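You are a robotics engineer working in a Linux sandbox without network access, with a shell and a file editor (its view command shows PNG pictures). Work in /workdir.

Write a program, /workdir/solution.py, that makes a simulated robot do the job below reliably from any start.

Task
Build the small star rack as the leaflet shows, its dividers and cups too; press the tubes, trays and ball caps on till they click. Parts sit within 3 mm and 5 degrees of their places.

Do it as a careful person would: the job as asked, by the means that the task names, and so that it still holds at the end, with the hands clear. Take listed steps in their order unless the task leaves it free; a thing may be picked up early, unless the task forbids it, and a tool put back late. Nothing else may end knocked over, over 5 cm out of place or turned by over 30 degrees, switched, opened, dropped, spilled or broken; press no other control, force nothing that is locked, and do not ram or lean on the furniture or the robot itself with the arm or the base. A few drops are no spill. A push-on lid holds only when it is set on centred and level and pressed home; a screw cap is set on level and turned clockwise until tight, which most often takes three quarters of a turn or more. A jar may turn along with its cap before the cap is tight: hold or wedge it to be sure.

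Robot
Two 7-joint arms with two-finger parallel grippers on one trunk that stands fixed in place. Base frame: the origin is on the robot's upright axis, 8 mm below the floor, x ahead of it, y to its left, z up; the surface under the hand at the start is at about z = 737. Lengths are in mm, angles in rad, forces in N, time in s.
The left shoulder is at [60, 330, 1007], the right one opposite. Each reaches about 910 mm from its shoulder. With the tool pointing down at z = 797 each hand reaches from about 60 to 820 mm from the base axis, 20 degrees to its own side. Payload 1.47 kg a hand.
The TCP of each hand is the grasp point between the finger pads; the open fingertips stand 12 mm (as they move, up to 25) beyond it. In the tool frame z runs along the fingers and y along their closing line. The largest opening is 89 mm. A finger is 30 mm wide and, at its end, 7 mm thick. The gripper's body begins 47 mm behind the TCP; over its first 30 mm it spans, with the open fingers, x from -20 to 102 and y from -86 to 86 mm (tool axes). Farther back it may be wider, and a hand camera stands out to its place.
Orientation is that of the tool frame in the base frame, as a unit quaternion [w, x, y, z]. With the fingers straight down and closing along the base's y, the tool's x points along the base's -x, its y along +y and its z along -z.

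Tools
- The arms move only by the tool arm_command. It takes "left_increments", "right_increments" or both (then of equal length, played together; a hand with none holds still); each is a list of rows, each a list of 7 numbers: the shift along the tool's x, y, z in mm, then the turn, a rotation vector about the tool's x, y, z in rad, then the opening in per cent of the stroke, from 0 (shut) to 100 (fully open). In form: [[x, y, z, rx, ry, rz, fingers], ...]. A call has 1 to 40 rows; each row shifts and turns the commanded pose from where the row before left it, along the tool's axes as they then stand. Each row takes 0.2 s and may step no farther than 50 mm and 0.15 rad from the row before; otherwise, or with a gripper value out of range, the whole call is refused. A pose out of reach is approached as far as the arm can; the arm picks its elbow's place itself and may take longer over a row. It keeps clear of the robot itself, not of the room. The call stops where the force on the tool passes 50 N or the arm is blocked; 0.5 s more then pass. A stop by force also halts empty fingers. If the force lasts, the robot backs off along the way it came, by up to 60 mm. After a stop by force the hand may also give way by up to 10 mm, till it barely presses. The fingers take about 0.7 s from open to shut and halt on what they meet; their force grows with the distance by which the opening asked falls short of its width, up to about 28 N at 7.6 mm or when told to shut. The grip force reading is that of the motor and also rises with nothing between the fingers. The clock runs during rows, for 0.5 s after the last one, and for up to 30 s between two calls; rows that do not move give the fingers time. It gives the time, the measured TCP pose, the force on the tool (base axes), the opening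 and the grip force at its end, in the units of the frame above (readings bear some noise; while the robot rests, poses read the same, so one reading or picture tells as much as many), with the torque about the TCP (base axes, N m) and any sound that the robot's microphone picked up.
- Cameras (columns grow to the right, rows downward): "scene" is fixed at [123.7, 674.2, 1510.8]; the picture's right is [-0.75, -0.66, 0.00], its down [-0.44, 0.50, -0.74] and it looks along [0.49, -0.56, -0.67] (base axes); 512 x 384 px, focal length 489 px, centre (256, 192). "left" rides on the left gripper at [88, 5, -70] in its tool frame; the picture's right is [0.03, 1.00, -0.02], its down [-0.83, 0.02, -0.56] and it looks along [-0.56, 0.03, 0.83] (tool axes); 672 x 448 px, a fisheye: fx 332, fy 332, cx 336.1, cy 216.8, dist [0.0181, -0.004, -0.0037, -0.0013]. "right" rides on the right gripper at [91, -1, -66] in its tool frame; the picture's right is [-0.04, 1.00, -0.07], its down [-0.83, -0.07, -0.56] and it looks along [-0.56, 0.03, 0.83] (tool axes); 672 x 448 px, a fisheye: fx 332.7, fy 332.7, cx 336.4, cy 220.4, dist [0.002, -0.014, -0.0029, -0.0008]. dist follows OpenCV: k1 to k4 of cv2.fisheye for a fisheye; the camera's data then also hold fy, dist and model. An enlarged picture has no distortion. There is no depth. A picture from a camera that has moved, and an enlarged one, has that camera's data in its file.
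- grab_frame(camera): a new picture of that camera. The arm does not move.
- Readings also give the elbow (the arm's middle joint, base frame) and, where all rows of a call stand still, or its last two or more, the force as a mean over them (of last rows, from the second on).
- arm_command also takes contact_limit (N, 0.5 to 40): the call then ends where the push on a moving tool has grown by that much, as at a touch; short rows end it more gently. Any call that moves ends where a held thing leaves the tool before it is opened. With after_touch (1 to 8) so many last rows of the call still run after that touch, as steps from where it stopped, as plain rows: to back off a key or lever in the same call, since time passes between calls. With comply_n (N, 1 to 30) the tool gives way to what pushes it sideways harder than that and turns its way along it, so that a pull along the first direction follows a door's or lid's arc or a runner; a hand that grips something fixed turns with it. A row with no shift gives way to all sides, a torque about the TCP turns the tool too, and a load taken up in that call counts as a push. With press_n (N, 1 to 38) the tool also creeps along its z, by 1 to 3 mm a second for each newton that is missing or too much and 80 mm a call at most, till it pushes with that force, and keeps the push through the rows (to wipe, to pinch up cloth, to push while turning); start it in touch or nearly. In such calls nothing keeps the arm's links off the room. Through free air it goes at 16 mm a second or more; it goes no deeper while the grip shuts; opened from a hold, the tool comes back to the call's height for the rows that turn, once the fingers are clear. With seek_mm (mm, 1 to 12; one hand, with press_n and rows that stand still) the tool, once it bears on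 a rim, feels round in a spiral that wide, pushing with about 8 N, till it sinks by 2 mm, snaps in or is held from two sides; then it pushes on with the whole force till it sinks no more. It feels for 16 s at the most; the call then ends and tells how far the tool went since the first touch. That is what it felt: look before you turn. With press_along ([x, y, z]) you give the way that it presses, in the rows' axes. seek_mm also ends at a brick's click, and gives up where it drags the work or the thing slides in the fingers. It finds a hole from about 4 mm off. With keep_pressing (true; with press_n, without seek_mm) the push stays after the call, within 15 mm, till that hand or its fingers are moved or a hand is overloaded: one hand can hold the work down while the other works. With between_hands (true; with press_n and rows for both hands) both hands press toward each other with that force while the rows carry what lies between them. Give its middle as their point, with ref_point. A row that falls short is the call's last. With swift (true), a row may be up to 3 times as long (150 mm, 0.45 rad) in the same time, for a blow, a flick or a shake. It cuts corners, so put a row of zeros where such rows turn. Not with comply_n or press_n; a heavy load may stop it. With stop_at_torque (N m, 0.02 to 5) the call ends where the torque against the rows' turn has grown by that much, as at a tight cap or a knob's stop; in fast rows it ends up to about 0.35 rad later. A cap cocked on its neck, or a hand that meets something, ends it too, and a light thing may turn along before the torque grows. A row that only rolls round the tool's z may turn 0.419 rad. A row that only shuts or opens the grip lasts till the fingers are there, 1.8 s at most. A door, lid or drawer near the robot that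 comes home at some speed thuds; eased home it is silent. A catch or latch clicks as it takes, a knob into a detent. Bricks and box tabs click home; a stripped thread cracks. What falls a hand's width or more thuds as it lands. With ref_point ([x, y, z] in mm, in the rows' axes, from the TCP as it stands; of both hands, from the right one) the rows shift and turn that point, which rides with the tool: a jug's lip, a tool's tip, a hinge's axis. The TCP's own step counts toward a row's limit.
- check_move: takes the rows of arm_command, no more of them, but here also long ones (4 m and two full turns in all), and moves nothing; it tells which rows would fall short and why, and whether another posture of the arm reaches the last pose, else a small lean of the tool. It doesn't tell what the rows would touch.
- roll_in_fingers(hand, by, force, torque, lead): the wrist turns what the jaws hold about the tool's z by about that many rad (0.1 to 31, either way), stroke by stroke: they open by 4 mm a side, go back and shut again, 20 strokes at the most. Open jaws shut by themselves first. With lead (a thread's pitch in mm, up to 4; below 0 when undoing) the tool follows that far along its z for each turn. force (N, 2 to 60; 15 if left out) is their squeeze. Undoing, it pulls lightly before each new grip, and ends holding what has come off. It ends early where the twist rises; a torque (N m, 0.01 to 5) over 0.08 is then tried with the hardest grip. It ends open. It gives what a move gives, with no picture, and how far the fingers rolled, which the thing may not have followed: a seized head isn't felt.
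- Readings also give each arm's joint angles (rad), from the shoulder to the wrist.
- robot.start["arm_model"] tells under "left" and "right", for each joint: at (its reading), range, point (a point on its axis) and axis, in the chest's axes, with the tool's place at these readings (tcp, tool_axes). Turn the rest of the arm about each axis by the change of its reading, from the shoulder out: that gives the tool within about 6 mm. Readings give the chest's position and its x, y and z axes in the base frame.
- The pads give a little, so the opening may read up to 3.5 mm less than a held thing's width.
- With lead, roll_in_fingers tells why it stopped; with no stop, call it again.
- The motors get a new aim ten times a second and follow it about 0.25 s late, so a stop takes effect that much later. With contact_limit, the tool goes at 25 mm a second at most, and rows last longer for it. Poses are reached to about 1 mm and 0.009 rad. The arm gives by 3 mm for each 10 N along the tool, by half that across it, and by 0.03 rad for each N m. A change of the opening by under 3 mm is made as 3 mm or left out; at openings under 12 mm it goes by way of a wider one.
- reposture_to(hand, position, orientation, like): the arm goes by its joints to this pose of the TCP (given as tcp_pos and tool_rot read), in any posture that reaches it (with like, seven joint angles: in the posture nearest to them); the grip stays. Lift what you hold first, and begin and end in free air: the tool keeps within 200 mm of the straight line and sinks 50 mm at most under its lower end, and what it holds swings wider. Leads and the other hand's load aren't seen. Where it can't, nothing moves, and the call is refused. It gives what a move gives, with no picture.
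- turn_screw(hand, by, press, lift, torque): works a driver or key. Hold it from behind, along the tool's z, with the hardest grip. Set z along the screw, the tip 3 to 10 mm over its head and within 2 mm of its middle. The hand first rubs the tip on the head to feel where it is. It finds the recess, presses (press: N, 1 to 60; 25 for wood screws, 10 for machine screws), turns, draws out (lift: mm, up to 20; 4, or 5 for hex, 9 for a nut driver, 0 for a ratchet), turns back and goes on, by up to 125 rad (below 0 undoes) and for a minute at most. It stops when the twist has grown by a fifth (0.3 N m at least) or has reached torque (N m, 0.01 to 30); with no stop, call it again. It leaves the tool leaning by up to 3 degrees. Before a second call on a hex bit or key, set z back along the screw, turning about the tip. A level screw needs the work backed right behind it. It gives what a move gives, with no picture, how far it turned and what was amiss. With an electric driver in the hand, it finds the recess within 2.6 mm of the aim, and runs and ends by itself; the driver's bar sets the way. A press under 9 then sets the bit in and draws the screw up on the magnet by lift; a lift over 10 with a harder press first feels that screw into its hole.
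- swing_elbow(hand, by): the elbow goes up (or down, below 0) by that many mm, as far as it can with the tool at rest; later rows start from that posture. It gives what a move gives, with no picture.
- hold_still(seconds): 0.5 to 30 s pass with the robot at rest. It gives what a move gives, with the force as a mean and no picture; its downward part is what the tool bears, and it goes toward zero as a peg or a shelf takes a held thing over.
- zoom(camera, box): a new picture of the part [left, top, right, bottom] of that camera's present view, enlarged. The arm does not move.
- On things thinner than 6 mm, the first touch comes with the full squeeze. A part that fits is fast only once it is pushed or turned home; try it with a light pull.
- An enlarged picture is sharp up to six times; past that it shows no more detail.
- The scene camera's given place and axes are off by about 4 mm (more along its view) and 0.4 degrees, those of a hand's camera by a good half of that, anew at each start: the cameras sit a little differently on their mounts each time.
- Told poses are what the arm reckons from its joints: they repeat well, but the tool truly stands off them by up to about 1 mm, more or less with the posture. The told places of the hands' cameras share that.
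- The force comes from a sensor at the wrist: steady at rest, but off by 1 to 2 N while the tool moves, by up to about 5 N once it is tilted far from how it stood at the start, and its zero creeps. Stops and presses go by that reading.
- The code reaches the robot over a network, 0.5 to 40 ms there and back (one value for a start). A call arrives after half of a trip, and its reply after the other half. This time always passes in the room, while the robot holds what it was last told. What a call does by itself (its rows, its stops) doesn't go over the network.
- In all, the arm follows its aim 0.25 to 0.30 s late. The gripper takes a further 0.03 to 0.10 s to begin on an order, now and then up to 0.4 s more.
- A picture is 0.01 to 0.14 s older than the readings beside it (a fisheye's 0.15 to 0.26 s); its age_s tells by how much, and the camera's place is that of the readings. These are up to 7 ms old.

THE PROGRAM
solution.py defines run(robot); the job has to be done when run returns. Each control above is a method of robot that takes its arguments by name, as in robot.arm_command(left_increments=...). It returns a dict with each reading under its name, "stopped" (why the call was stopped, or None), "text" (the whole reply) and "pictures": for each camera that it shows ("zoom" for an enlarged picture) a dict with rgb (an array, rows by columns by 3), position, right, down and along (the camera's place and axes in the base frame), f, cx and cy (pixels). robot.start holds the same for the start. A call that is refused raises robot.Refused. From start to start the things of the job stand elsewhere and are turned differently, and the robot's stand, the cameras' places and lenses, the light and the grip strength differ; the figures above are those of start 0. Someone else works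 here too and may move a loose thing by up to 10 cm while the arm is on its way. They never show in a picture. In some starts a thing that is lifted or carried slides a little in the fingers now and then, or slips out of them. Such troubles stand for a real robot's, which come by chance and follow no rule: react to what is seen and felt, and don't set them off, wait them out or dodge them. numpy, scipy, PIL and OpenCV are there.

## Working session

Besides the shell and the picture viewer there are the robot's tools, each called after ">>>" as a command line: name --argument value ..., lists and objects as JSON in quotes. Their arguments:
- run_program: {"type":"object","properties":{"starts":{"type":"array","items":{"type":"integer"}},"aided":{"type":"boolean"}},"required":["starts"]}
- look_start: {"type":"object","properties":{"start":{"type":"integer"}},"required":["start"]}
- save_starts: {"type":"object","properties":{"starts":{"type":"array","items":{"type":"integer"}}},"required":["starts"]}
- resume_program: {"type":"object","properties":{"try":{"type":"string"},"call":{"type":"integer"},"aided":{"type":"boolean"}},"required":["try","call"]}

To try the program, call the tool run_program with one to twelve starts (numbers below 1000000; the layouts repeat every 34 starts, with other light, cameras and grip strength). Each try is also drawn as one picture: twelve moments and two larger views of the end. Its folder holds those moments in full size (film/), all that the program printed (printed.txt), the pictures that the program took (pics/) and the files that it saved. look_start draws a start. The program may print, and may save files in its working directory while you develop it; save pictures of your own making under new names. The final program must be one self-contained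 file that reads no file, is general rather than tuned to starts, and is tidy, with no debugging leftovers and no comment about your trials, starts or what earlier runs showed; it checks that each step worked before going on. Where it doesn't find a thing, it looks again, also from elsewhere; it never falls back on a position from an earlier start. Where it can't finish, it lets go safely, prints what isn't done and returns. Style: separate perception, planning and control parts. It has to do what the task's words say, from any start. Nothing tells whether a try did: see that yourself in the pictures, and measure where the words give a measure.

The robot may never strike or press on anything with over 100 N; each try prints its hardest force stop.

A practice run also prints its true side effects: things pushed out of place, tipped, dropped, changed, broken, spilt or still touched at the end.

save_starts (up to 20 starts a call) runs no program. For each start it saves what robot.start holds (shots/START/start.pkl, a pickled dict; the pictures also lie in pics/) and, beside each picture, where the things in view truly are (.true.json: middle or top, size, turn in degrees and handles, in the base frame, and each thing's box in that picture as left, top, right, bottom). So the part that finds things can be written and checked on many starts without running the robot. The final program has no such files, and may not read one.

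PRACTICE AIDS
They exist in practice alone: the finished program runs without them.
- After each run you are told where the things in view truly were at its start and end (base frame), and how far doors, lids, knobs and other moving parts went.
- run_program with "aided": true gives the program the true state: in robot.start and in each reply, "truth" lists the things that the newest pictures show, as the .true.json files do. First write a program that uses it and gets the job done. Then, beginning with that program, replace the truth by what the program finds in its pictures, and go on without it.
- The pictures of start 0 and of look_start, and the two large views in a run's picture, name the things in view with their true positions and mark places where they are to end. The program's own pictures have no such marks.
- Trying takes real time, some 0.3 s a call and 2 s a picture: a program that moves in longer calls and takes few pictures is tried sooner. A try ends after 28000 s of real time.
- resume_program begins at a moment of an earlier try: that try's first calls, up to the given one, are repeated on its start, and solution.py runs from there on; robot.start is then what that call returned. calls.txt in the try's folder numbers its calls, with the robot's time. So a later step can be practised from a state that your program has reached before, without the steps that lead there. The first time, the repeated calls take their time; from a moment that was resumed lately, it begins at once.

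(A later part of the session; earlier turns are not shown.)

```bash
cd /workdir && cat src/40_tracking.py src/55_terrain.py
```

```text
# ======================================================================================
# PERCEPTION: what is known of the table, and keeping it up to date
# ======================================================================================

# The support of a fit that tells that a part is there, and of one that leaves no doubt about how it lies.
SURE, CLEAR = 0.42, 0.68


def fit_held(load, views):
    """Fits a part between the fingers, where it may have slid or turned; the pose is in the base frame."""
    shape, tool = load.part.shape, views[0].tool
    at, pads = tool @ load.held, tool @ pose(load.grasp.pad)
    best = Fit(at)
    for shift, swivel, step in ((3, 4, 0.7), (12, 24, 1.3)):
        if load.part.kind == "cap":
            fit = fit_cap(at, views, tool[:3, :3], [(shift, 2 * (load.grasp.width > 2 * BALL_RADIUS), shift)], 20.0)
        else:
            guess = search_pose(shape, at, views, pads, (shift, 0, shift), (0, swivel, 0), step)
            guess = search_pose(shape, guess, views, pads, (0, 0, 0), (2 * (load.part.kind != "tube"), 0, 0), 0.7)
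            free = Freedom(pads, (shift / 2, 0.3, shift / 2), (1.5, swivel / 2, 1))
            fit = refine_pose(shape, guess, views, free, at, (1.4, 0.9, 0.6, 0.4))
        if fit.support > best.support + 0.03:
            best = fit
        if best.support > 0.7:
            break
    return best


class Scene:
    """The board and the parts that are on it or in the rack; a part that is held or lost is not among them."""

    def __init__(self):
        self.board, self.parts = level_pose(505, 0, BOARD_GUESS), []

    @property
    def built(self):
        return [part for part in self.parts if part.seat is not None]

    @property
    def loose(self):
        return [part for part in self.parts if part.seat is None]

    @property
    def rack(self):
        return self.built[0].at @ inverse(self.built[0].seat)

    @property
    def top_tray(self):
        return [part for part in self.built if part.kind == "tray"][-1]

    def others(self, part):
        return [other for other in self.parts if other is not part]

    def move_rack(self, rack):
        for part in self.built:
            part.at = rack @ part.seat

    def missing(self, held=()):
        """How many of each colour and kind are not accounted for."""
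        known = [(part.colour, part.kind) for part in self.parts + list(held)]
        return {sort: count - known.count(sort) for sort, count in KIT.items() if known.count(sort) < count}

    def floors(self, cells, in_trays=True):
        """Where a part may rest, as heights, each with the cells that it covers: board, table and the trays' insides."""
        local = (cells - self.board[:2, 3]) @ self.board[:2, :2]
        outside = (np.abs(local) - BOARD_HALF).max(-1)
        top = self.board[2, 3]
        floors = [(top, outside < 4), (top - BOARD_THICKNESS, (outside > 0) & on_bare_table(local))]
        for tray in self.parts:
            if in_trays and tray.kind == "tray":
                local = (cells - tray.at[:2, 3]) @ tray.at[:2, :2]
                floors.append((tray.at[2, 3] + FLOOR_TOP, (np.abs(local) < POSTS[0] - 5).all(-1)))
        return floors

    def find(self, views, held=(), middle=None, half=(310, 560)):
        """Adds the missing parts that some views show, within a window."""
        overhead = Overhead(views, self.board, self.board[:2, 3] if middle is None else middle[:2], half)
        for (colour, kind), count in self.missing(held).items():
            floors = self.floors(overhead.cells, middle is not None and kind != "tray")
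            self.parts += find_parts(overhead, colour, kind, count, self.parts, floors)

    def level_board(self):
        """Takes the board's height from the parts that stand on it, which tell it better than its rim."""
        feet = [part.at[2, 3] for part in self.loose if part.kind != "tray" and tilt_of(part.at) < 0.1]
        feet = [foot for foot in feet if abs(foot - self.board[2, 3]) < 4]
        if len(feet) > 3:
            self.board = shifted(self.board, Z * (np.median(feet) - self.board[2, 3]))

    def least_seen(self, views, hint):
        """The spot on the table near a hint that the views show least."""
        spots = apply(self.board, grid(steps(220, 20), steps(500, 20), [12]))
        seen = sum(trust(view, spots, view.project(spots)) * ~view.mask(self.parts).blockers.hides(spots, view.eye) for view in views)
        merit = np.exp(-length(spots[:, :2] - hint[:2]) / 220) / (0.25 + seen)
        for part in self.parts:
            merit[part.shape.distance(apply(inverse(part.at), spots)) < 8] = 0
        return spots[ndimage.uniform_filter(merit.reshape(23, -1), 5, mode="constant").argmax()]

    def come_to_rest(self, kind, at, sight=Z):
        """The pose in which a part rests on a floor, if a pose is that near to one along a line of sight; else that pose."""
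        middle = apply(at, PROBES[kind].mean(0))
        ups = [(at @ move)[:3, :3] @ rest[2, :3] for rest, _ in RESTS[kind] for move in SYMMETRIES[kind]]
        up = max(ups, key=lambda up: up[2])
        level = pose(middle, swing(up, Z)) @ shifted(at, -middle)
        lowest = apply(level, SKINS[kind])[:, 2].min()
        gap = min((height - lowest for height, covers in self.floors(middle[:2]) if covers), key=abs, default=FAR)
        level = shifted(level, sight * gap / sight[2])
        return level if offset_between(kind, level, at) < 4 else at

    def sightings(self, view, held):
        """The colours of missing parts that a view shows, each with its spot."""
        return [(colour, spot) for colour, kind in self.missing(held)
                for spot in Silhouette(view, self.board, colour, self.parts).patches(LEAST_AREA[kind])[:2]]

    def find_tumbled(self, views, held, colour, spot):
        """Adds the missing part of a colour that views from several sides show at a spot, and gives it, or None."""
        silhouettes = [Silhouette(view, self.board, colour, self.parts) for view in views]
        fits = {kind: fit_tumbled(kind, silhouettes, spot) for other, kind in self.missing(held) if other == colour}
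        kind = max(fits, key=lambda kind: fits[kind].support)
        if fits[kind].support < SURE or fits[kind].count < 60:
            return None
        part = Part(colour, kind, self.come_to_rest(kind, fits[kind].at))
        part.studied = True
        self.parts.append(part)
        return part

    def refit(self, part, view):
        """Fits a loose part again in a close view, and tells whether it is there as it was thought to be."""
        views = [view.mask(self.others(part))]
        if part.kind == "cap":
            fit = fit_cap(part.at, views, swing(Z, part.middle - view.eye), [(20, 20, 0), (2, 2, 16)], 1.5)
            fit.at = self.come_to_rest(part.kind, fit.at, view.eye - part.middle)
        else:
            fit = fit_resting(part.kind, part.at, views, 6, not part.studied)
        if part.studied and fit.support < CLEAR:
            fit = refine_pose(part.shape, fit.at, views, Freedom(pose(part.middle), (2, 2, 1), (3, 3, 3)))
        if fit.support < (SURE + 0.1 if part.studied else CLEAR) or fit.count < 30:
            return False
        part.at, part.examined = fit.at, True
        return True

    def forget_moved(self, view, target):
        """Drops the loose parts near a target that a view should show, and does not."""
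        for part in self.loose:
            if part is not target and length(part.middle - target.middle) < 220:
                view.mask(self.others(part))
                before = edge_support(part.shape, part.at, [view])
                points = apply(part.at, PROBES[part.kind])
                in_sight = view.holds(view.project(points), 20) & ~view.blockers.hides(points, view.eye, 2.0)
                if in_sight.mean() > 0.7 and before.support < 0.33 and view.scale(part.middle) > 1.1:
                    if fit_resting(part.kind, part.at, [view], 5, False).support < 0.33:
                        self.parts.remove(part)

    def fit_rack(self, views, also=(), without=None):
        """Fits the rack by its top tray and the tubes on it, and tells whether it is still there."""
        built = [part for part in self.built if part is not without]
        level = max(part.seat[2, 3] for part in built if part.kind == "tray")
        shape, top = Shape(), [part for part in built if part.kind in ("tray", "tube") and part.seat[2, 3] > level - 1]
        for part in top:
            shape.add(part.shape, part.seat)
        for view in views:
            view.mask([part for part in self.parts if part not in top] + list(also))
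        middle = apply(self.rack, Z * (level + RIM))
        frame = level_pose(*middle, yaw_of(self.rack))
        rack = frame @ pose(-Z * (level + RIM))
        for shift, yaw, step in ((3, 1.5, 0.8), (14, 8, 1.8)):
            guess = search_pose(shape, rack, views, frame, (shift, shift, 0), (0, 0, yaw), step)
            guess = search_pose(shape, guess, views, frame, (2, 2, 3), (0, 0, 0), 0.8)
            fit = refine_pose(shape, guess, views, Freedom(frame, (shift, shift, 1.5), (0.3, 0.3, yaw)), rack)
            if fit.support > SURE + 0.1:
                break
        if fit.support > SURE:
            self.move_rack(fit.at)
        return fit.support > SURE

    def find_rack(self, view):
        """Finds the rack by its top tray where it has been moved farther, and tells whether it has."""
        tray = self.top_tray
        overhead = Overhead([view], self.board, tray.middle[:2], (260, 260))
        found = find_parts(overhead, tray.colour, "tray", 1, self.loose, [(tray.at[2, 3], True)])
        if found:
            self.move_rack(nearest_like("tray", found[0].at, tray.at) @ inverse(tray.seat))
        return bool(found)

    def fit_seated(self, part, views):
        """Fits a part that should be at its seat, apart from the rest of the rack."""
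        for view in views:
            view.mask(self.others(part))
        frame = part.at @ pose(Z * {"cup": HOOK_UNDERSIDE, "tray": PEG}.get(part.kind, 0))
        round_ = part.kind in ("tube", "cap")
        guess = search_pose(part.shape, shifted(part.at, Z * 3), views, frame, (0, 0, 6), (3, 3, 0), 0.7)
        free = Freedom(frame, (0.4, 0.4, 4) if round_ else (1, 1, 4), (1.5, 1.5, 0) if round_ else (2, 2, 1))
        return refine_pose(part.shape, guess, views, free, part.at, (1.4, 0.9, 0.6, 0.4))


# ======================================================================================
# PLANNING: room for the hand, and routes through free air
# ======================================================================================

class Trouble(Exception):
    """A step did not go as planned."""


class RackMoved(Trouble):
    """The rack is not where it was last seen."""


class NoRoom(Trouble):
    """A load can't be put aside."""


MAP_CORNER, MAP_SIZE = np.array((60, -800)), np.array((960, 1600))


def stamp(heights, points):
    cells = np.clip(np.rint(points[:, :2] - MAP_CORNER).astype(int), 0, MAP_SIZE - 1)
    np.maximum.at(heights.ravel(), cells @ (MAP_SIZE[1], 1), points[:, 2].astype(np.float32))


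@functools.lru_cache(maxsize=2)
def ground(x, y, top, yaw):
    """Heights of the table and the board, with the leaflet behind the board and the things beside it fenced off."""
    board = level_pose(x, y, top, yaw)
    cells = grid(*[np.arange(corner, corner + size) for corner, size in zip(MAP_CORNER, MAP_SIZE)]).reshape(*MAP_SIZE, 2)
    local = (cells - (x, y)) @ board[:2, :2]
    heights = np.where((np.abs(local) <= BOARD_HALF).all(-1), 0.0, -BOARD_THICKNESS)
    heights += np.clip(2 * (local[..., 0] - BOARD_HALF[0] - 30), 0, 280) * (local[..., 1] > 50)
    heights = np.where(np.abs(local[..., 1]) > BOARD_HALF[1] + 160, np.maximum(heights, 140), heights)
    heights = (heights + top).astype(np.float32)
    stamp(heights, apply(board, STANDS.skin(1.0)))
    return heights


class Terrain:
    """The height of whatever stands on the table, as seen from above."""

    def __init__(self, board, parts):
        self.top, self.widened = board[2, 3], {}
        self.fine = ground(*board[:3, 3], yaw_of(board)).copy()
        for part in parts:
            stamp(self.fine, apply(part.at, SKINS[part.kind]))

    def fenced(self, spot, reach):
        """The terrain with the ground round a spot marked as taken."""
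        stamp(self.fine, (spot[0], spot[1], self.top + 2) + grid(steps(reach, 5), steps(reach, 5), [0]))
        return self

    def heights(self, points, margin):
        """The greatest height within a margin (mm) to the side of each point."""
        cell = 1 if margin < 10 else 4
        if margin not in self.widened:
            pooled = cv2.dilate(self.fine, np.ones((cell, cell)), anchor=(0, 0))[::cell, ::cell]
            reach = steps(round(margin / cell), 1)
            self.widened[margin] = cv2.dilate(pooled, (np.hypot(reach[:, None], reach) <= reach[-1] + 0.3).astype(np.uint8))
        rows, columns = (np.clip(points[..., k] - MAP_CORNER[k] + 0.5, 0, MAP_SIZE[k] - 1).astype(int) // cell for k in (0, 1))
        return self.widened[margin][rows, columns]

    def rise(self, points, margin):
        """By how much each set of points has to rise to be over everything within a margin to the side."""
        return (self.heights(points, margin) - points[..., 2]).max(-1)

    def rise_in_transit(self, points, margin):
        """The same with that margin below too, and high enough to pass over a tube that stands anywhere."""
        return np.maximum(self.rise(points, margin), self.top + TUBE_LENGTH - points[..., 2].min(-1)) + margin


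@functools.lru_cache(maxsize=None)
def finger_points(opening):
    return finger_shape(opening).skin(5.5)


@functools.lru_cache(maxsize=None)
def hand_points(arm, opening):
    """Points on the fingers, and on the rest of the hand, in the tool frame."""
    body = hand_shape(opening, arm.mount).skin(13.0)
    return finger_points(opening), body[finger_shape(opening).distance(body) > 0.5]


ARM_RADIUS = 56
# How far the fingers, the wrist and the camera may go over to the other arm's side; near the trunk it is less.
FAR_SIDE, NEAR_TRUNK = np.array((330, 270, 330)), 470
# Margins to the side (mm), each with the cost of having less.
FINGER_ROOM = ((2, np.inf), (4, 1.0), (8, 0.3))
BODY_ROOM = ((6, np.inf), (16, 0.7), (28, 0.2))
ARM_ROOM = ((ARM_RADIUS, np.inf), (ARM_RADIUS + 28, 0.7))


def rate(arm, terrain, tools, opening, lift=0.0):
    """A cost for going down to each tool pose from a little above: infinite where the arm can't or has no room."""
    slant = np.abs(tools[:, 2, 1])
    cost = np.minimum(22 * slant ** 2, 8 * slant)
    cost[(tools[:, 2, 2] > -0.45) | (slant > 0.75) | (length(tools[:, :3, 3] - arm.chain.shoulder) > 930)] = np.inf
    ahead, aside, _ = apply_each(tools, np.array([0 * Z, -250 * Z, arm.mount[:3, 3]])).T
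    spare = (FAR_SIDE[:, None] - np.maximum(NEAR_TRUNK - ahead, 0) + np.sign(arm.chain.shoulder[1]) * aside).min(0)
    cost += np.where(spare < 0, np.inf, (np.maximum(110 - spare, 0) / 70) ** 2)
    for failed in arm.failures:
        cost += 4 * (length((tools - failed)[:, :2, 3]) < 40) * (np.sum(tools[:, :3, :3] * failed[:3, :3], (1, 2)) > 2.85)
    for points, levels, below in zip(hand_points(arm, round(opening)), (FINGER_ROOM, BODY_ROOM), (0, 1)):
        open_ = np.flatnonzero(np.isfinite(cost))
        placed = apply_each(tools[open_], points)
        for margin, penalty in levels:
            cost[open_[terrain.rise(placed, margin) + max(below * margin, 0.7) > 0]] += penalty
    open_ = np.flatnonzero(np.isfinite(cost))
    if len(open_):
        strain, links, joints = arm.chain.strain(np.concatenate([tools[open_], shifted(tools[open_], Z * lift)]))
        cost[open_] += strain.reshape(2, -1).max(0) + 0.08 * np.abs(joints[:len(open_), 6] - arm.joints[6])
        for margin, penalty in ARM_ROOM:
            cost[open_[terrain.rise(links[:len(open_)], margin) + margin > 0]] += penalty
    return cost


def upper_hull(xs, ys):
    """The lowest concave curve that lies over the points, at their xs."""
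    hull = []
    for x, y in zip(xs, ys):
        while len(hull) > 1 and (hull[-1][0] - hull[-2][0]) * (y - hull[-2][1]) >= (hull[-1][1] - hull[-2][1]) * (x - hull[-2][0]):
            hull.pop()
        hull.append((x, y))
    return np.interp(xs, *np.transpose(hull))


def resample(poses, marks, count):
    """So many poses along a path, evenly spaced by the marks that its poses bear; the first pose is left out."""
    places = np.interp(np.linspace(0, marks[-1], count + 1)[1:], marks, np.arange(len(poses)))
    firsts = np.minimum(places.astype(int), len(poses) - 2)
    return [between(poses[first], poses[first + 1], place - first) for first, place in zip(firsts, places)]


def mileage(poses):
    """How far the hand's outer parts have gone at each pose of a path."""
    gaps = np.array([gap_between(a, b) for a, b in zip(poses, poses[1:])])
    return np.r_[0, np.cumsum(np.maximum(gaps[:, 0], 300 * gaps[:, 1]) + 1e-6)]


# Margins (mm) of a route, each with the longest row that keeps within it and with how far from the ends it holds.
PACES = ((6, 8.0, -1), (12, 20.0, 20), (24, 42.0, 55))


def arc_over(terrain, body, start, goal, spins, via, extra):
    """A path that turns the tool evenly, bends toward a via point, and arches over what is in its way."""
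    corners = [start[:3, 3], (start[:3, 3] + goal[:3, 3]) / 2 + via, goal[:3, 3]]
    flat = length(np.diff(corners, axis=0)[:, :2]).sum()
    span = flat + 150 * (abs(spins[1] - spins[0]) + angle_between(start[:3, 2], goal[:3, 2]))
    shares = np.linspace(0, 1, math.ceil(span / 8) + 2)
    tools = np.array([pose((1 - s) ** 2 * corners[0] + 2 * s * (1 - s) * corners[1] + s * s * corners[2],
                           tool_axes((1 - s) * start[:3, 2] + s * goal[:3, 2], (1 - s) * spins[0] + s * spins[1])) for s in shares])
    placed, from_ends = apply_each(tools, body), span * np.minimum(shares, 1 - shares)
    rise = np.max([terrain.rise_in_transit(placed, margin) * (from_ends > far) for margin, _, far in PACES], 0)
    rise = np.maximum(rise, 0) + extra * (from_ends > 0)
    tools[:, 2, 3] = upper_hull(shares, tools[:, 2, 3] + rise)
    path = [start, *tools, goal]
    marks = mileage(path)
    return np.array([start] + resample(path, marks, math.ceil(marks[-1] / 7)))


def plan_route(arm, terrain, goal, opening=None):
    """Poses, one to a row, that take the hand and its load to a goal; the rows are short where there is little room."""
    body = np.vstack([hand_shape(width, arm.mount).skin(16.0) for width in {arm.opening, arm.opening if opening is None else opening}]
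                     + ([apply(arm.load.held, HULLS[arm.load.part.kind])] if arm.load else []))
    spins = arm.chain.winding(arm.aim, arm.joints[6]), arm.chain.winding(goal, arm.chain.solve(goal[None])[0][0, 6])
    inward = unit((arm.chain.shoulder - (arm.aim[:3, 3] + goal[:3, 3]) / 2) * (1, 1, 0))
    vias = [(0 * X, 0), (160 * inward, 0), (-200 * X, 0), (360 * inward, 0), (-400 * X, 0), (0 * X, 70), (260 * inward, 70), (-160 * inward, 0)]
    best_cost, best = np.inf, None
    for via, extra in vias:
        path = arc_over(terrain, body, arm.aim, goal, spins, via, extra)
        strain, links, _ = arm.chain.strain(path[::3], 6)
        inner = slice(1, -1) if len(strain) > 2 else slice(None)
        tight = sum((terrain.rise(links[inner], radius) + radius > 0).any() for radius in (ARM_RADIUS, ARM_RADIUS - 16))
        cost = min(strain[inner].max(), 60) + 30 * tight + len(path) / 40
        if cost < best_cost:
            best_cost, best = cost, path
        if not tight and strain[inner].max() < max(strain[0], strain[-1]) + 1 and path[:, 2, 3].max() < path[[0, -1], 2, 3].max() + 120:
            break
    if best_cost >= 60:
        raise arm.failure(goal, "has no way to where it should go")
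    placed, marks = apply_each(best, body), mileage(best)
    pace = np.max([np.where(terrain.rise_in_transit(placed, margin) < 2, row, PACES[0][1]) for margin, row, _ in PACES], 0)
    pace = np.minimum(ndimage.minimum_filter1d(pace, 7), 8 + 0.7 * np.minimum(marks + 10, marks[-1] - marks))
    times = np.r_[0, np.cumsum(np.diff(marks) / np.minimum(pace[1:], pace[:-1]))]
    return resample(best, times, math.ceil(times[-1]))
```

```bash
cd /workdir && cat src/60_grasps.py
```

```text
# ======================================================================================
# PLANNING: grasps, places to put things, and poses to press and to look from
# ======================================================================================

class Grasp:
    """A pinch of a part: the tool's pose in the part's frame, the width between the pads, and where on them it sits."""

    def __init__(self, tool, width, pad, cost=0.0):
        self.tool, self.width, self.pad, self.cost = tool, width, pad, cost
        self.opening = width + (11.0 if width < 6 else 9.0)

    @property
    def by_the_tips(self):
        """Whether the part is so flat that the fingertips have to rest on the floor beside it."""
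        return fingertip(self.width) - self.pad[2] < 3

    def fits(self, opening):
        """Whether shut fingers that stand this far apart may hold the part in this way."""
        return max(self.width - 4.6, 0.35 * self.width) < opening < self.width + 2.6


def pinch(point, width, yaw, tilt, pad=(0, 10), cost=0.0, twist=0):
    """The grasp of a point of a part by a point of the pads (along x, and back from the tips); angles in degrees.

    With yaw 0 the fingers close along the part's y; a positive tilt about that line raises the camera."""
    axes = turn(Z * yaw * DEG) @ DOWN @ turn(Y * tilt * DEG) @ turn(Z * twist * DEG)
    pad = np.array((pad[0], 0, fingertip(width) - pad[1]))
    return Grasp(pose(point - axes @ pad, axes), width, pad, cost)


def nose(axes, opening):
    """The middle of the fingertips' lowest rounding, 4 mm in radius, in the frame of a tool with some axes."""
    return np.array((-11.9 * np.sign(round(axes[2, 0], 3)), 0, fingertip(opening) - 4))


def lean_cost(tilt):
    return 0.35 * (tilt / 30) ** 2


# A round part that lies is taken with a corner of the pads, by a tool that leans as far as it will over the seat.
GRASPS = {
    "tray": [pinch((88, 0, RIM - 12), 3, yaw, tilt, (0, 12), lean_cost(tilt)) for yaw in (90, -90) for tilt in range(-30, 31, 10)],
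    "divider": [pinch((0, y, 30), 3.1, 90, tilt, (0, depth), cost + lean_cost(tilt))
                for y, depth, cost in ((0, 15, 0), (0, 9, 0.6), (-30, 18, 2.5), (30, 18, 2.5)) for tilt in range(-45, 31, 15)],
    "tube": [pinch(Z * 58, 16, 0, tilt, (0, 11), lean_cost(tilt)) for tilt in range(-30, 31, 15)]
    + [pinch(Z * 50, 16, 0, tilt, (-10, 5.6), 1.5) for tilt in (-35, -45, -55)]
    + [pinch(Z * 35, 16, 0, -90, (0, 6.5), 1.5)],
    "cap": [pinch(BALL, 21, 0, tilt, (0, depth), lean_cost(tilt)) for tilt, depth in ((-25, 11.5), (-12, 13), (0, 15), (20, 12))]
    + [pinch(BALL, 21, 0, tilt, (0, 9), 0.8 + lean_cost(tilt)) for tilt in (-36, -25, -12, 0, 20, 34)]
    + [pinch(BALL, 21, 0, tilt, (-8.5, 6.8), 0.8 + lean_cost(tilt + 42)) for tilt in (-26, -34, -42, -50, -58, -70, -110)]
    + [pinch(BALL, 21, 0, 56, (8.5, 6.8), 2.0)]
    + [pinch(BALL, 21, 0, tilt, (0, depth), cost) for tilt in (-83, 83) for depth, cost in ((8, 1.2), (3.8, 6.0))]
    + [pinch(Z * 14, 28, 0, -90, (x, 7.5), 3.0, twist) for x in (-7, 0, 7) for twist in (90, -90)],
    "cup": [pinch((18.1, 0, 34), 1.8, yaw, tilt, (0, 13), lean_cost(tilt)) for yaw in (90, -90) for tilt in range(-20, 21, 10)]
    + [pinch((3, 0, 30), 56, yaw, tilt, cost=1.2 + lean_cost(tilt)) for yaw in (0, 180) for tilt in (-45, -30, -15, 0, 20, 45)],
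}


APPROACH = 35.0


def across_cap(angle):
    """The line from a cap's ball to the rim of its sleeve along which pads meet it at an angle (degrees)."""
    closing = turn(X * -angle * DEG) @ Y
    ends = np.array([BALL - BALL_RADIUS * closing, SLEEVE_RADIUS * Y * (angle < 90)])
    return ends.mean(0), closing, (ends[1] - ends[0]) @ closing


# Where a part that lies awkwardly may be pinched to move it: a point, the closing line and the width.
SHOULDER = 30
ROUGH_LINES = {
    "tray": [((88, y, 38), X, 3) for y in (-34, 0, 34)] + [((x, 60, 38), Y, 3) for x in (-62, -20, 20, 62)],
    "divider": [((0, 42, 15), Z, SHOULDER), ((0, 0, 21.5), Z, DIVIDER_HEIGHT), ((0, 0, 33), X, 3.1), ((0, 46, 17), X, 3.1)],
    "tube": [((0, 0, z), Y, 16) for z in (10, 22, 35)] + [((0, 0, 35), Z, TUBE_LENGTH)],
    "cap": [(BALL, Y, 21)] + [across_cap(angle) for angle in (30, 50, 70, 90)],
    "cup": [((x, 0, z), Y, 56) for x in (-7, 7) for z in (13, 32)] + [((0, y, 13), X, 38) for y in (-14, 14)]
    + [((-3.6, y, 36), X, 45.3) for y in (-12, 12)] + [((0, y, 22.75), Z, 45.5) for y in (-20, 20)],
}


@functools.lru_cache(maxsize=None)
def rough_grasps(kind):
    """Pinches along a kind's rough lines from all sides from which both pads touch the part, and nothing else does."""
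    grasps, shape = [], SHAPES[kind]
    for point, closing, width in ROUGH_LINES[kind]:
        tip, fingers = fingertip(width), finger_shape(width + 2).skin(3.0)
        pads = [grid(steps(12, 2), [side * width / 2], tip - np.arange(2, 36, 2)) for side in (-1, 1)]
        places = [(0, 11, 3.0), (0, 6.5, 3.5), (-9, 6, 4.5), (9, 6, 4.5)]
        for way, angle, (x, depth, cost) in itertools.product((1, -1), range(0, 360, 15), places):
            axes, pad = swing(Y, way * closing) @ turn(Y * angle * DEG), np.array((x, 0, tip - depth))
            tool = pose(point - axes @ pad, axes)
            if shape.distance(apply(tool, fingers)).min() > 0 and all(shape.distance(apply(tool, face)).min() < 0.7 for face in pads):
                grasps.append(Grasp(tool, width, pad, cost))
    return grasps


def squared_up(kind, at):
    """A round part's pose turned about its own axis so that its y is level, or along the base's y if it stands."""
    if kind not in ROUND:
        return at
    level = np.cross(Z, at[:3, 2]) if tilt_of(at) > 0.1 else np.cross(at[:3, 2], X)
    return at @ level_pose(0, 0, 0, math.atan2(-level @ at[:3, 0], level @ at[:3, 1]))


def rate_grasps(arms, terrain, kind, poses, grasps=None):
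    """The cost and the best tool pose of each grasp of a part at some poses: arms by poses by grasps."""
    grasps = grasps or GRASPS[kind]
    poses = np.array([squared_up(kind, at) for at in poses])
    tools = poses[:, None, None] @ SYMMETRIES[kind] @ np.array([grasp.tool for grasp in grasps])[:, None]
    costs, openings = np.empty((len(arms), *tools.shape[:3])), np.array([grasp.opening for grasp in grasps])
    for (k, arm), opening in itertools.product(enumerate(arms), set(openings)):
        chosen = tools[:, openings == opening]
        costs[k][:, openings == opening] = rate(arm, terrain, chosen.reshape(-1, 4, 4), opening, APPROACH).reshape(chosen.shape[:3])
    best = np.take_along_axis(tools[None], costs.argmin(-1)[..., None, None, None], 3)[:, :, :, 0]
    return costs.min(-1) + [grasp.cost / 2 for grasp in grasps], best


def edge_grasps(terrain, at):
    """Pinches of a fallen divider by its edges, with fingertips that close on the level and reach as low as they can."""
    grasps, across = [], at[:3, 2] * (1, 1, 0)
    for y, way, lean in itertools.product(np.r_[steps(8, 8), 37:66:7, -65:-36:7], (1, -1), range(-60, 61, 15)):
        span = SHOULDER if abs(y) > 20 else DIVIDER_HEIGHT
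        axes = turn(Z * math.atan2(-way * across[0], way * across[1])) @ DOWN @ turn(Y * lean * DEG)
        middle, width = apply(at, (0, y, span / 2)), span * length(across)
        tool = pose(middle + 4 * Z, axes) @ pose(-nose(axes, width))
        depth = min(-terrain.rise(apply(tool, finger_points(round(width + 9))), 2) - 0.8, 7)
        if depth > span / 2 * abs(at[2, 2]) - 0.3 and abs(at[2, 0]) > 0.7:
            tool = shifted(tool, -Z * depth)
            cost = 4 + abs(abs(y) - 45) / 20 + 2 * lean_cost(lean) + 6 * max(np.sign(y) * at[:3, 1] @ axes[:, 2], 0)
            grasps.append(Grasp(inverse(at) @ tool, width, apply(inverse(tool), middle), cost))
    return grasps


def open_grasps(arms, terrain, part):
    """The best of all grasps, rough ones too, for a part as it lies."""
    grasps = GRASPS[part.kind] + rough_grasps(part.kind) + (edge_grasps(terrain, part.at) if part.kind == "divider" else [])
    costs = rate_grasps(arms, terrain, part.kind, [part.at], grasps)[0].min((0, 1))
    return [grasps[k] for k in np.argsort(costs)[:40 if part.kind in ROUND else 150]]


def within_grasp(arms, terrain, part):
    return rate_grasps(arms, terrain, part.kind, [part.at], open_grasps(arms, terrain, part)[:1])[0].min() < HARDEST - 1


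def find_blocker(arms, scene, part):
    """A small loose part that has to go for a hand to get at another one, or None."""
    near = [other for other in scene.loose if other is not part and other.kind in (*ROUND, "cup") and length(other.middle - part.middle) < 170]
    near.sort(key=lambda other: length(other.middle - part.middle))
    for count, other in enumerate(near[:4], 1):
        if within_grasp(arms, Terrain(scene.board, [kept for kept in scene.others(part) if kept not in near[:count]]), part):
            return other
    return None


class Load:
    """A part in a hand; held is its pose in the tool frame, origin where it was taken from."""

    def __init__(self, part, grasp, held, origin):
        self.part, self.grasp, self.held, self.origin = part, grasp, held, origin

    def lodge(self, opening):
        """Takes a cap that has slid back off the pads to stand at the fingertips, as it will come out there."""
        self.held = pose(Z * (fingertip(opening) + 2), DOWN)

    def as_grasp(self):
        return Grasp(inverse(self.held), self.grasp.width, self.grasp.pad)


class Pick:
    """How to take a part so that the same hand can bring it to a goal."""

    def __init__(self, arm, grasp, tool, cost):
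        self.arm, self.grasp, self.tool, self.cost = arm, grasp, tool, cost


HARDEST = 16.0


def plan_pick(arms, terrain, part, goal, grasps):
    """The best Pick with one of some grasps, or None; the terrain is without the part, and there may be no goal."""
    costs, tools = rate_grasps(arms, terrain, part.kind, [part.at] + [goal] * (goal is not None), grasps)
    totals = costs.sum(1) + [[0.0 if arm.busy else 0.3] for arm in arms]
    k, g = np.unravel_index(totals.argmin(), totals.shape)
    return Pick(arms[k], grasps[g], tools[k, 0, g], totals[k, g]) if totals[k, g] < HARDEST else None


def plan_put(arm, terrain, goal):
    """The tool pose that brings an arm's load to a goal, or nearly down to it, or None."""
    load = arm.load
    for short in (0, 3, 7):
        costs, tools = rate_grasps([arm], terrain, load.part.kind, [shifted(goal, Z * short)], [load.as_grasp()])
        if costs.min() < 2 * HARDEST:
            return shifted(tools[0, 0, 0], -Z * short)
    return None


def transfer_costs(arms, scene, parts, goals):
    """The cost of bringing each of some like parts to each goal with one hand."""
    ends = rate_grasps(arms, Terrain(scene.board, scene.built), parts[0].kind, goals)[0]
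    starts = [rate_grasps(arms, Terrain(scene.board, scene.others(part)), part.kind, [part.at])[0] for part in parts]
    return np.array([(start + ends).min((0, 2)) for start in starts])


def choose_pair(arms, scene, parts, goals, laters):
    """Which part to bring to which goal next, as two indices; the rest should stay easy too, also in later terrains."""
    costs = np.minimum(transfer_costs(arms, scene, parts, goals), HARDEST)
    for later in laters:
        reach = rate_grasps(arms, later, parts[0].kind, [part.at for part in parts])[0].min((0, 2))
        costs -= 0.7 * np.minimum(reach, HARDEST)[:, None]
    return min(zip(*linear_sum_assignment(costs)), key=lambda pair: costs[pair])


FOOTPRINT = {"tray": 116, "divider": 60, "tube": 36, "cap": 16, "cup": 38}


def edge_risk(board, points):
    """By how many mm points are so near to the table's front edge that a round part might roll off from there."""
    return np.maximum(25 - apply(inverse(board), points)[..., 0], 0)


def plan_retreat(arm, terrain, board):
    """Where a hand can bring a round load, low as it is, to be away from the table's edge; None if it is best to stay."""
    moves = grid(np.arange(0, 260, 30), steps(270, 30), [0])
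    tools = np.array([shifted(arm.aim, move) for move in moves])
    costs = edge_risk(board, tools[:, :3, 3]) + 0.15 * length(moves) + 30 * moves.any(1)
    body = hand_shape(arm.opening, arm.mount).skin(16.0)
    hemmed = (terrain.rise(apply_each(tools, body), 24) > -24) | (np.abs(apply(inverse(board), tools[:, :3, 3])[:, 1]) > BOARD_HALF[1])
    costs += np.where(moves.any(1), 8 * rate(arm, terrain, tools, arm.opening) + 300 * hemmed, 0)
    return tools[costs.argmin()] if moves[costs.argmin()].any() else None


def free_spots(terrain, board, kind, count=7):
    """Roomy spots on the bare board, well apart, those between the two arms first."""
    radius = FOOTPRINT[kind]
    spots = apply(board, grid(*[steps(half - radius - 8, 10) for half in BOARD_HALF], [0]))
    spots = spots[terrain.heights(spots, radius + 12) < terrain.top + 1]
    crowding = sum(terrain.heights(spots, radius + margin) > terrain.top + height for margin, height in ((32, 1), (56, 20), (96, 100)))
    chosen = []
    exposure = 2 * (kind in ROUND) * edge_risk(board, spots)
    for spot in spots[np.argsort(length(spots[:, :2] - (400, 0)) + 90 * crowding + exposure)]:
        if len(chosen) < count and all(length(spot - other) > 70 for other in chosen):
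            chosen.append(spot)
    return chosen


def resting_poses(kind, spot):
    """Ways to put a part down at a spot."""
    return [level_pose(*spot, yaw) @ rest for rest, period in RESTS[kind]
            for yaw in np.arange(0, max(360 if kind == "cup" else period, 1), 30) * DEG]


def plan_stopover(arms, now, later, board, kind, first_leg, goal, also=()):
    """Where to put a part down so that it can be taken from there to a goal, or None.

    now and later are the terrains of the two legs; first_leg rates resting poses; also holds more such poses."""
    both = Terrain(board, [])
    both.fine = np.maximum(now.fine, later.fine)
    rests = [rest for spot in free_spots(both, board, kind) for rest in resting_poses(kind, spot)] + list(also)
    if not rests:
        return None
    costs = rate_grasps(arms, later, kind, [goal] + rests)[0]
    second = (costs[:, :1] + costs[:, 1:]).min((0, 2))
    totals = first_leg(rests) + np.minimum(second, HARDEST + 4) + [0.5 * (tilt_of(rest) > 0.5) for rest in rests]
    return rests[totals.argmin()] if np.isfinite(totals.min()) else None


def plan_relay(arms, scene, part, goal, later=None):
    """Where to put a loose part down first, as it can't go to its goal from where it is, or later won't be able to."""
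    now = Terrain(scene.board, scene.others(part))
    grasps = open_grasps(arms, now, part)

    def first_leg(rests):
        costs = rate_grasps(arms, now, part.kind, [part.at] + rests, grasps)[0]
        totals = (costs[:, :1] + costs[:, 1:]).min((0, 2))
        return np.where(totals < HARDEST, totals, np.inf)

    return plan_stopover(arms, now, later or now, scene.board, part.kind, first_leg, goal)


def plan_unload(arms, arm, scene, goal):
    """Where an arm can put its load down for another try; if need be so that it tips over as it is let go."""
    now, load = Terrain(scene.board, scene.parts), arm.load
    kind = load.part.kind

    def first_leg(rests):
        return rate_grasps([arm], now, kind, rests, [load.as_grasp()])[0][0, :, 0]

    rest = plan_stopover(arms, now, now, scene.board, kind, first_leg, goal, [load.origin] * bool(tilt_of(load.origin) < 0.1))
    if rest is None:
        lowest = max(apply(load.held, HULLS[kind])[:, 2].max(), fingertip(arm.opening) + 1)
        rests = [pose(spot + Z * lowest) @ spin @ pose(axes=DOWN) @ load.held for spot in free_spots(now, scene.board, kind) for spin in spins(6)]
        if rests and np.isfinite((costs := first_leg(rests)).min()):
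            rest = rests[costs.argmin()]
    return rest


def stays_in_reach(arms, part, goal, later):
    """Whether a part can still be taken, for a goal or a stopover, when the terrain has become a later one."""
    costs = rate_grasps(arms, later, part.kind, [part.at, goal])[0]
    return costs.sum(1).min() < HARDEST / 2 or (part.kind in ROUND and costs[:, 0].min() < 2.5)


def outside_rack(sites, points, beyond=(8, 8)):
    """How far the nearest of some points is from the outline of a rack at each site."""
    local = (points[None, :, :2] - sites[:, None, :2, 3]) @ sites[:, :2, :2]
    return length(np.maximum(np.abs(local) - POSTS[0] - beyond, 0)).min(1)


def choose_site(arms, scene, base):
    """The base tray's place: flat on the board, in easy reach to the top, and with room round it. It may stay."""
    board = scene.board
    places = grid(steps(105, 7.5), steps(200, 20), [0], np.arange(0, 180, 15) * DEG)
    sites = np.array([base.at] + [board @ level_pose(*place) for place in places])
    feet = apply_each(sites, np.c_[POSTS, np.zeros(4)])
    stretch = np.min([length(feet[..., :2] - arm.chain.shoulder[:2]) for arm in arms], 0)
    cost = np.sum((np.maximum(stretch - 570, 0) / 70) ** 2, 1) + 1.5 * sites[:, 0, 0] ** 2
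    cost += (sites[:, 1, 3] / 80) ** 2 + 1.5 * (np.arange(len(sites)) > 0)
    cost[(np.abs(apply(inverse(board), feet)[..., :2]) > BOARD_HALF - 9).any((1, 2))] = np.inf
    cost[outside_rack(sites, apply(board, STANDS.skin(8.0))) < 2] = np.inf
    dividers = []
    for part in scene.others(base):
        open_ = np.flatnonzero(np.isfinite(cost))
        gap = outside_rack(sites[open_], apply(part.at, HULLS[part.kind][::1 + len(HULLS[part.kind]) // 300]))
        cost[open_] += np.where(gap < 8, {"cap": 2.0, "cup": 8.0, "tube": 8.0, "divider": 30.0, "tray": np.inf}[part.kind], 0)
        cost[open_] += np.clip(1 - gap / {"cap": 110, "cup": 90, "tube": 50, "tray": 30, "divider": 25}[part.kind], 0, 1)
        if part.kind == "divider":
            dividers.append(outside_rack(sites, part.middle[None]))
    for gap in np.sort(dividers, 0)[2:]:
        cost += 3 * np.clip(1 - gap / 85, 0, 1)
    if not np.isfinite(cost.min()):
        raise Trouble("there is no room for the rack on the board")
    return sites[cost.argmin()]


def many_tools(leans, spin_count):
    """Axes of tools that lean by some angles (degrees) toward eight sides, with so many spins each."""
    ways = [turn(Z * side * math.pi / 4) @ turn(Y * lean * DEG) @ -Z for lean in leans for side in range(8 if lean else 1)]
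    return np.array([pose(axes=tool_axes(way, 2 * math.pi * k / spin_count)) for way in ways for k in range(spin_count)])


def touching_tools(tilts):
    """Poses, with some tilts (degrees) toward all sides, at which the shut fingertips touch the origin from above."""
    leans = [DOWN @ turn(Y * tilt * DEG) for tilt in tilts]
    return np.array([spin @ pose(4 * Z, axes) @ pose(-nose(axes, 0)) for spin in spins(24) for axes in leans])


MEETING_TOOLS, STAND_OFF = many_tools((30, 45, 60, 75), 12), 70.0
LOOKING_TOOLS = many_tools((0, 13, 26, 40, 55), 12)
PRESSING_TOOLS, DRAGGING_TOOLS = touching_tools((0, -12, -22, -32, 15, 28)), touching_tools((0, -15, -30, 15, 30, 45, 58))


def rate_in_air(arm, terrain, tools):
    """A cost for holding a hand at each pose in mid-air, and for coming there along the fingers."""
    cost = np.where(tools[:, 2, 2] > 0.05, np.inf, 0)
    cost[terrain.rise_in_transit(apply_each(tools, hand_shape(SHOULDER, arm.mount).skin(25.0)), 48) > 0] = np.inf
    for failed in arm.failures:
        cost += 4 * (np.sum(tools[:, :3, :3] * failed[:3, :3], (1, 2)) > 2.85)
    for back in (0, STAND_OFF):
        open_ = np.flatnonzero(np.isfinite(cost))
        if len(open_):
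            strain, links, _ = arm.chain.strain(tools[open_] @ pose(-Z * back))
            cost[open_] += np.where(terrain.rise(links, ARM_RADIUS + 28) + ARM_RADIUS + 28 > 0, np.inf, strain / 2)
    return cost


def plan_hand_over(giver, taker, terrain, goal):
    """The giver's pose, and the Pick by which the other hand takes its load for a goal; each comes from its own side."""
    load, side = giver.load, np.sign(giver.chain.shoulder[1])
    kind, hand = load.part.kind, hand_shape(load.grasp.opening, giver.mount)
    tools = MEETING_TOOLS[side * MEETING_TOOLS[:, 1, 2] < -0.3]
    spots = grid((380, 470, 560), (-170, 0, 170), terrain.top + np.array((170, 280, 390)))
    tools = np.concatenate([shifted(tools, spot) for spot in spots])
    costs = rate_in_air(giver, terrain, tools) + (tools[:, 2, 3] - terrain.top) / 200
    tools, costs = tools[np.argsort(costs)[:500]], np.sort(costs)[:500]
    best = (None, Pick(taker, None, None, np.inf))
    for grasp, end in zip(GRASPS[kind], rate_grasps([taker], terrain, kind, [goal])[0][0, 0]):
        fingers, body = hand_points(taker, round(grasp.opening))
        for offset in load.held @ SYMMETRIES[kind] @ grasp.tool:
            room = hand.distance(apply(offset, body)).min()
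            if end < HARDEST and room > 15 and hand.distance(apply(offset, fingers)).min() > 3:
                apart = side * ((tools @ offset)[:, 1, 2] - tools[:, 1, 2])
                totals = costs + end + rate_in_air(taker, terrain, tools @ offset) + 60 / room + 5 * (1.5 - apart)
                k = totals.argmin()
                if totals[k] < best[1].cost:
                    best = (tools[k], Pick(taker, grasp, tools[k] @ offset, totals[k]))
    if best[0] is None:
        raise Trouble(f"the {load.part} can't be handed over")
    return best


def best_tool(arms, terrain, tools, costs, opening, lift=0.0):
    """The arm and the tool pose with the least cost, counting the given costs of the poses (arms by poses)."""
    totals = np.array([costs[k] + rate(arm, terrain, tools[k], opening, lift) + 0.4 * (not arm.busy) for k, arm in enumerate(arms)])
    k, n = np.unravel_index(totals.argmin(), totals.shape)
    if totals[k, n] > 2 * HARDEST:
        raise Trouble("no arm can get there")
    return arms[k], tools[k][n]


def plan_press(arms, terrain, spot):
    """The arm, and the pose at which its shut fingertips just touch a spot from above."""
    tools = shifted(PRESSING_TOOLS, spot)
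    slant = tools[:, 2, 0]
    costs = (np.abs(slant) > 0.01) * 0.6 + (slant / 0.35) ** 2
    arm, tool = best_tool(arms, terrain, [shifted(tools, 5 * Z)] * len(arms), [costs] * len(arms), 0, 20)
    return arm, shifted(tool, -5 * Z)


def plan_drag(arms, scene, part):
    """The arm, the pose at which its shut fingertips touch a part's top, and a move that gives the part more room; or None."""
    terrain, alone = Terrain(scene.board, scene.others(part)), Terrain(scene.board, [part])
    hull = apply(part.at, HULLS[part.kind])
    hull -= 3 * unit((hull - part.middle) * (1, 1, 0))
    moves = np.arange(0, 45 if part.kind in ROUND else 170, 8)[:, None] * spins(24)[:, None, :3, 0]
    free = terrain.rise(hull + moves[:, :, None], 1) < max(terrain.rise(hull, 1), 0) + 1.5
    free &= on_bare_table(apply(inverse(scene.board), part.middle + moves) - 60 * X * (moves[..., :1] < 0))
    room = sum(terrain.heights(part.middle + moves, reach) < part.middle[2] + height for reach in range(20, 125, 8) for height in (22, 55))
    gain = np.where(np.minimum.accumulate(free, 1), room - room[0, 0] - length(moves) / 60, 0)
    spots = np.array([apply(part.at, PROBES[part.kind].mean(0) + y * Y) for y in (0, 22, -22, 44, -44)])
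    spots[:, 2] = alone.heights(spots, 6)
    spots = spots[spots[:, 2] > terrain.heights(spots, 1) + 1]
    if not len(spots):
        return None
    tools = np.concatenate([shifted(DRAGGING_TOOLS, spot) for spot in spots])
    costs = 3 * tools[:, 2, 0] ** 2 + np.repeat(length(spots - part.middle) / 25, len(DRAGGING_TOOLS))
    for move in moves[gain > 0.5][np.argsort(-gain[gain > 0.5])][:18:3]:
        totals = [costs + np.max([rate(arm, terrain, shifted(tools, share * move), 0, 20) for share in (0, 0.5, 1)], 0) for arm in arms]
        k, n = np.unravel_index(np.argmin(totals), np.shape(totals))
        if totals[k][n] < HARDEST:
            return arms[k], tools[n], move
    return None


def plan_look(arms, terrain, target, distance, way=-Z, spin=None):
    """The arm and the pose from which its camera sees a target from a distance, as nearly along a way as can be."""
    tools, costs = [], []
    for arm in arms:
        sights = LOOKING_TOOLS[:, :3, :3] @ arm.mount[:3, :3] @ unit((0, -0.14, 1))
        cost = (np.arccos(np.clip(sights @ unit(way), -1, 1)) / 0.25) ** 2
        if spin is not None:
            cost += np.array([wrap(spin_of(tool) - spin) / 0.7 for tool in LOOKING_TOOLS]) ** 2
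        near = np.argsort(cost)[:90]
        tools.append(shifted(LOOKING_TOOLS[near], target - distance * sights[near] - LOOKING_TOOLS[near, :3, :3] @ arm.mount[:3, 3]))
        body = hand_shape(STROKE, arm.mount).skin(16.0)
        if arm.load:
            body = np.vstack([body, apply(arm.load.held, HULLS[arm.load.part.kind])])
        blocked = terrain.rise_in_transit(apply_each(tools[-1], body), 12) > 0
        costs.append(np.where(blocked, np.inf, cost[near] + 5.0 * bool(arm.load)))
    return best_tool(arms, terrain, tools, costs, STROKE)
```

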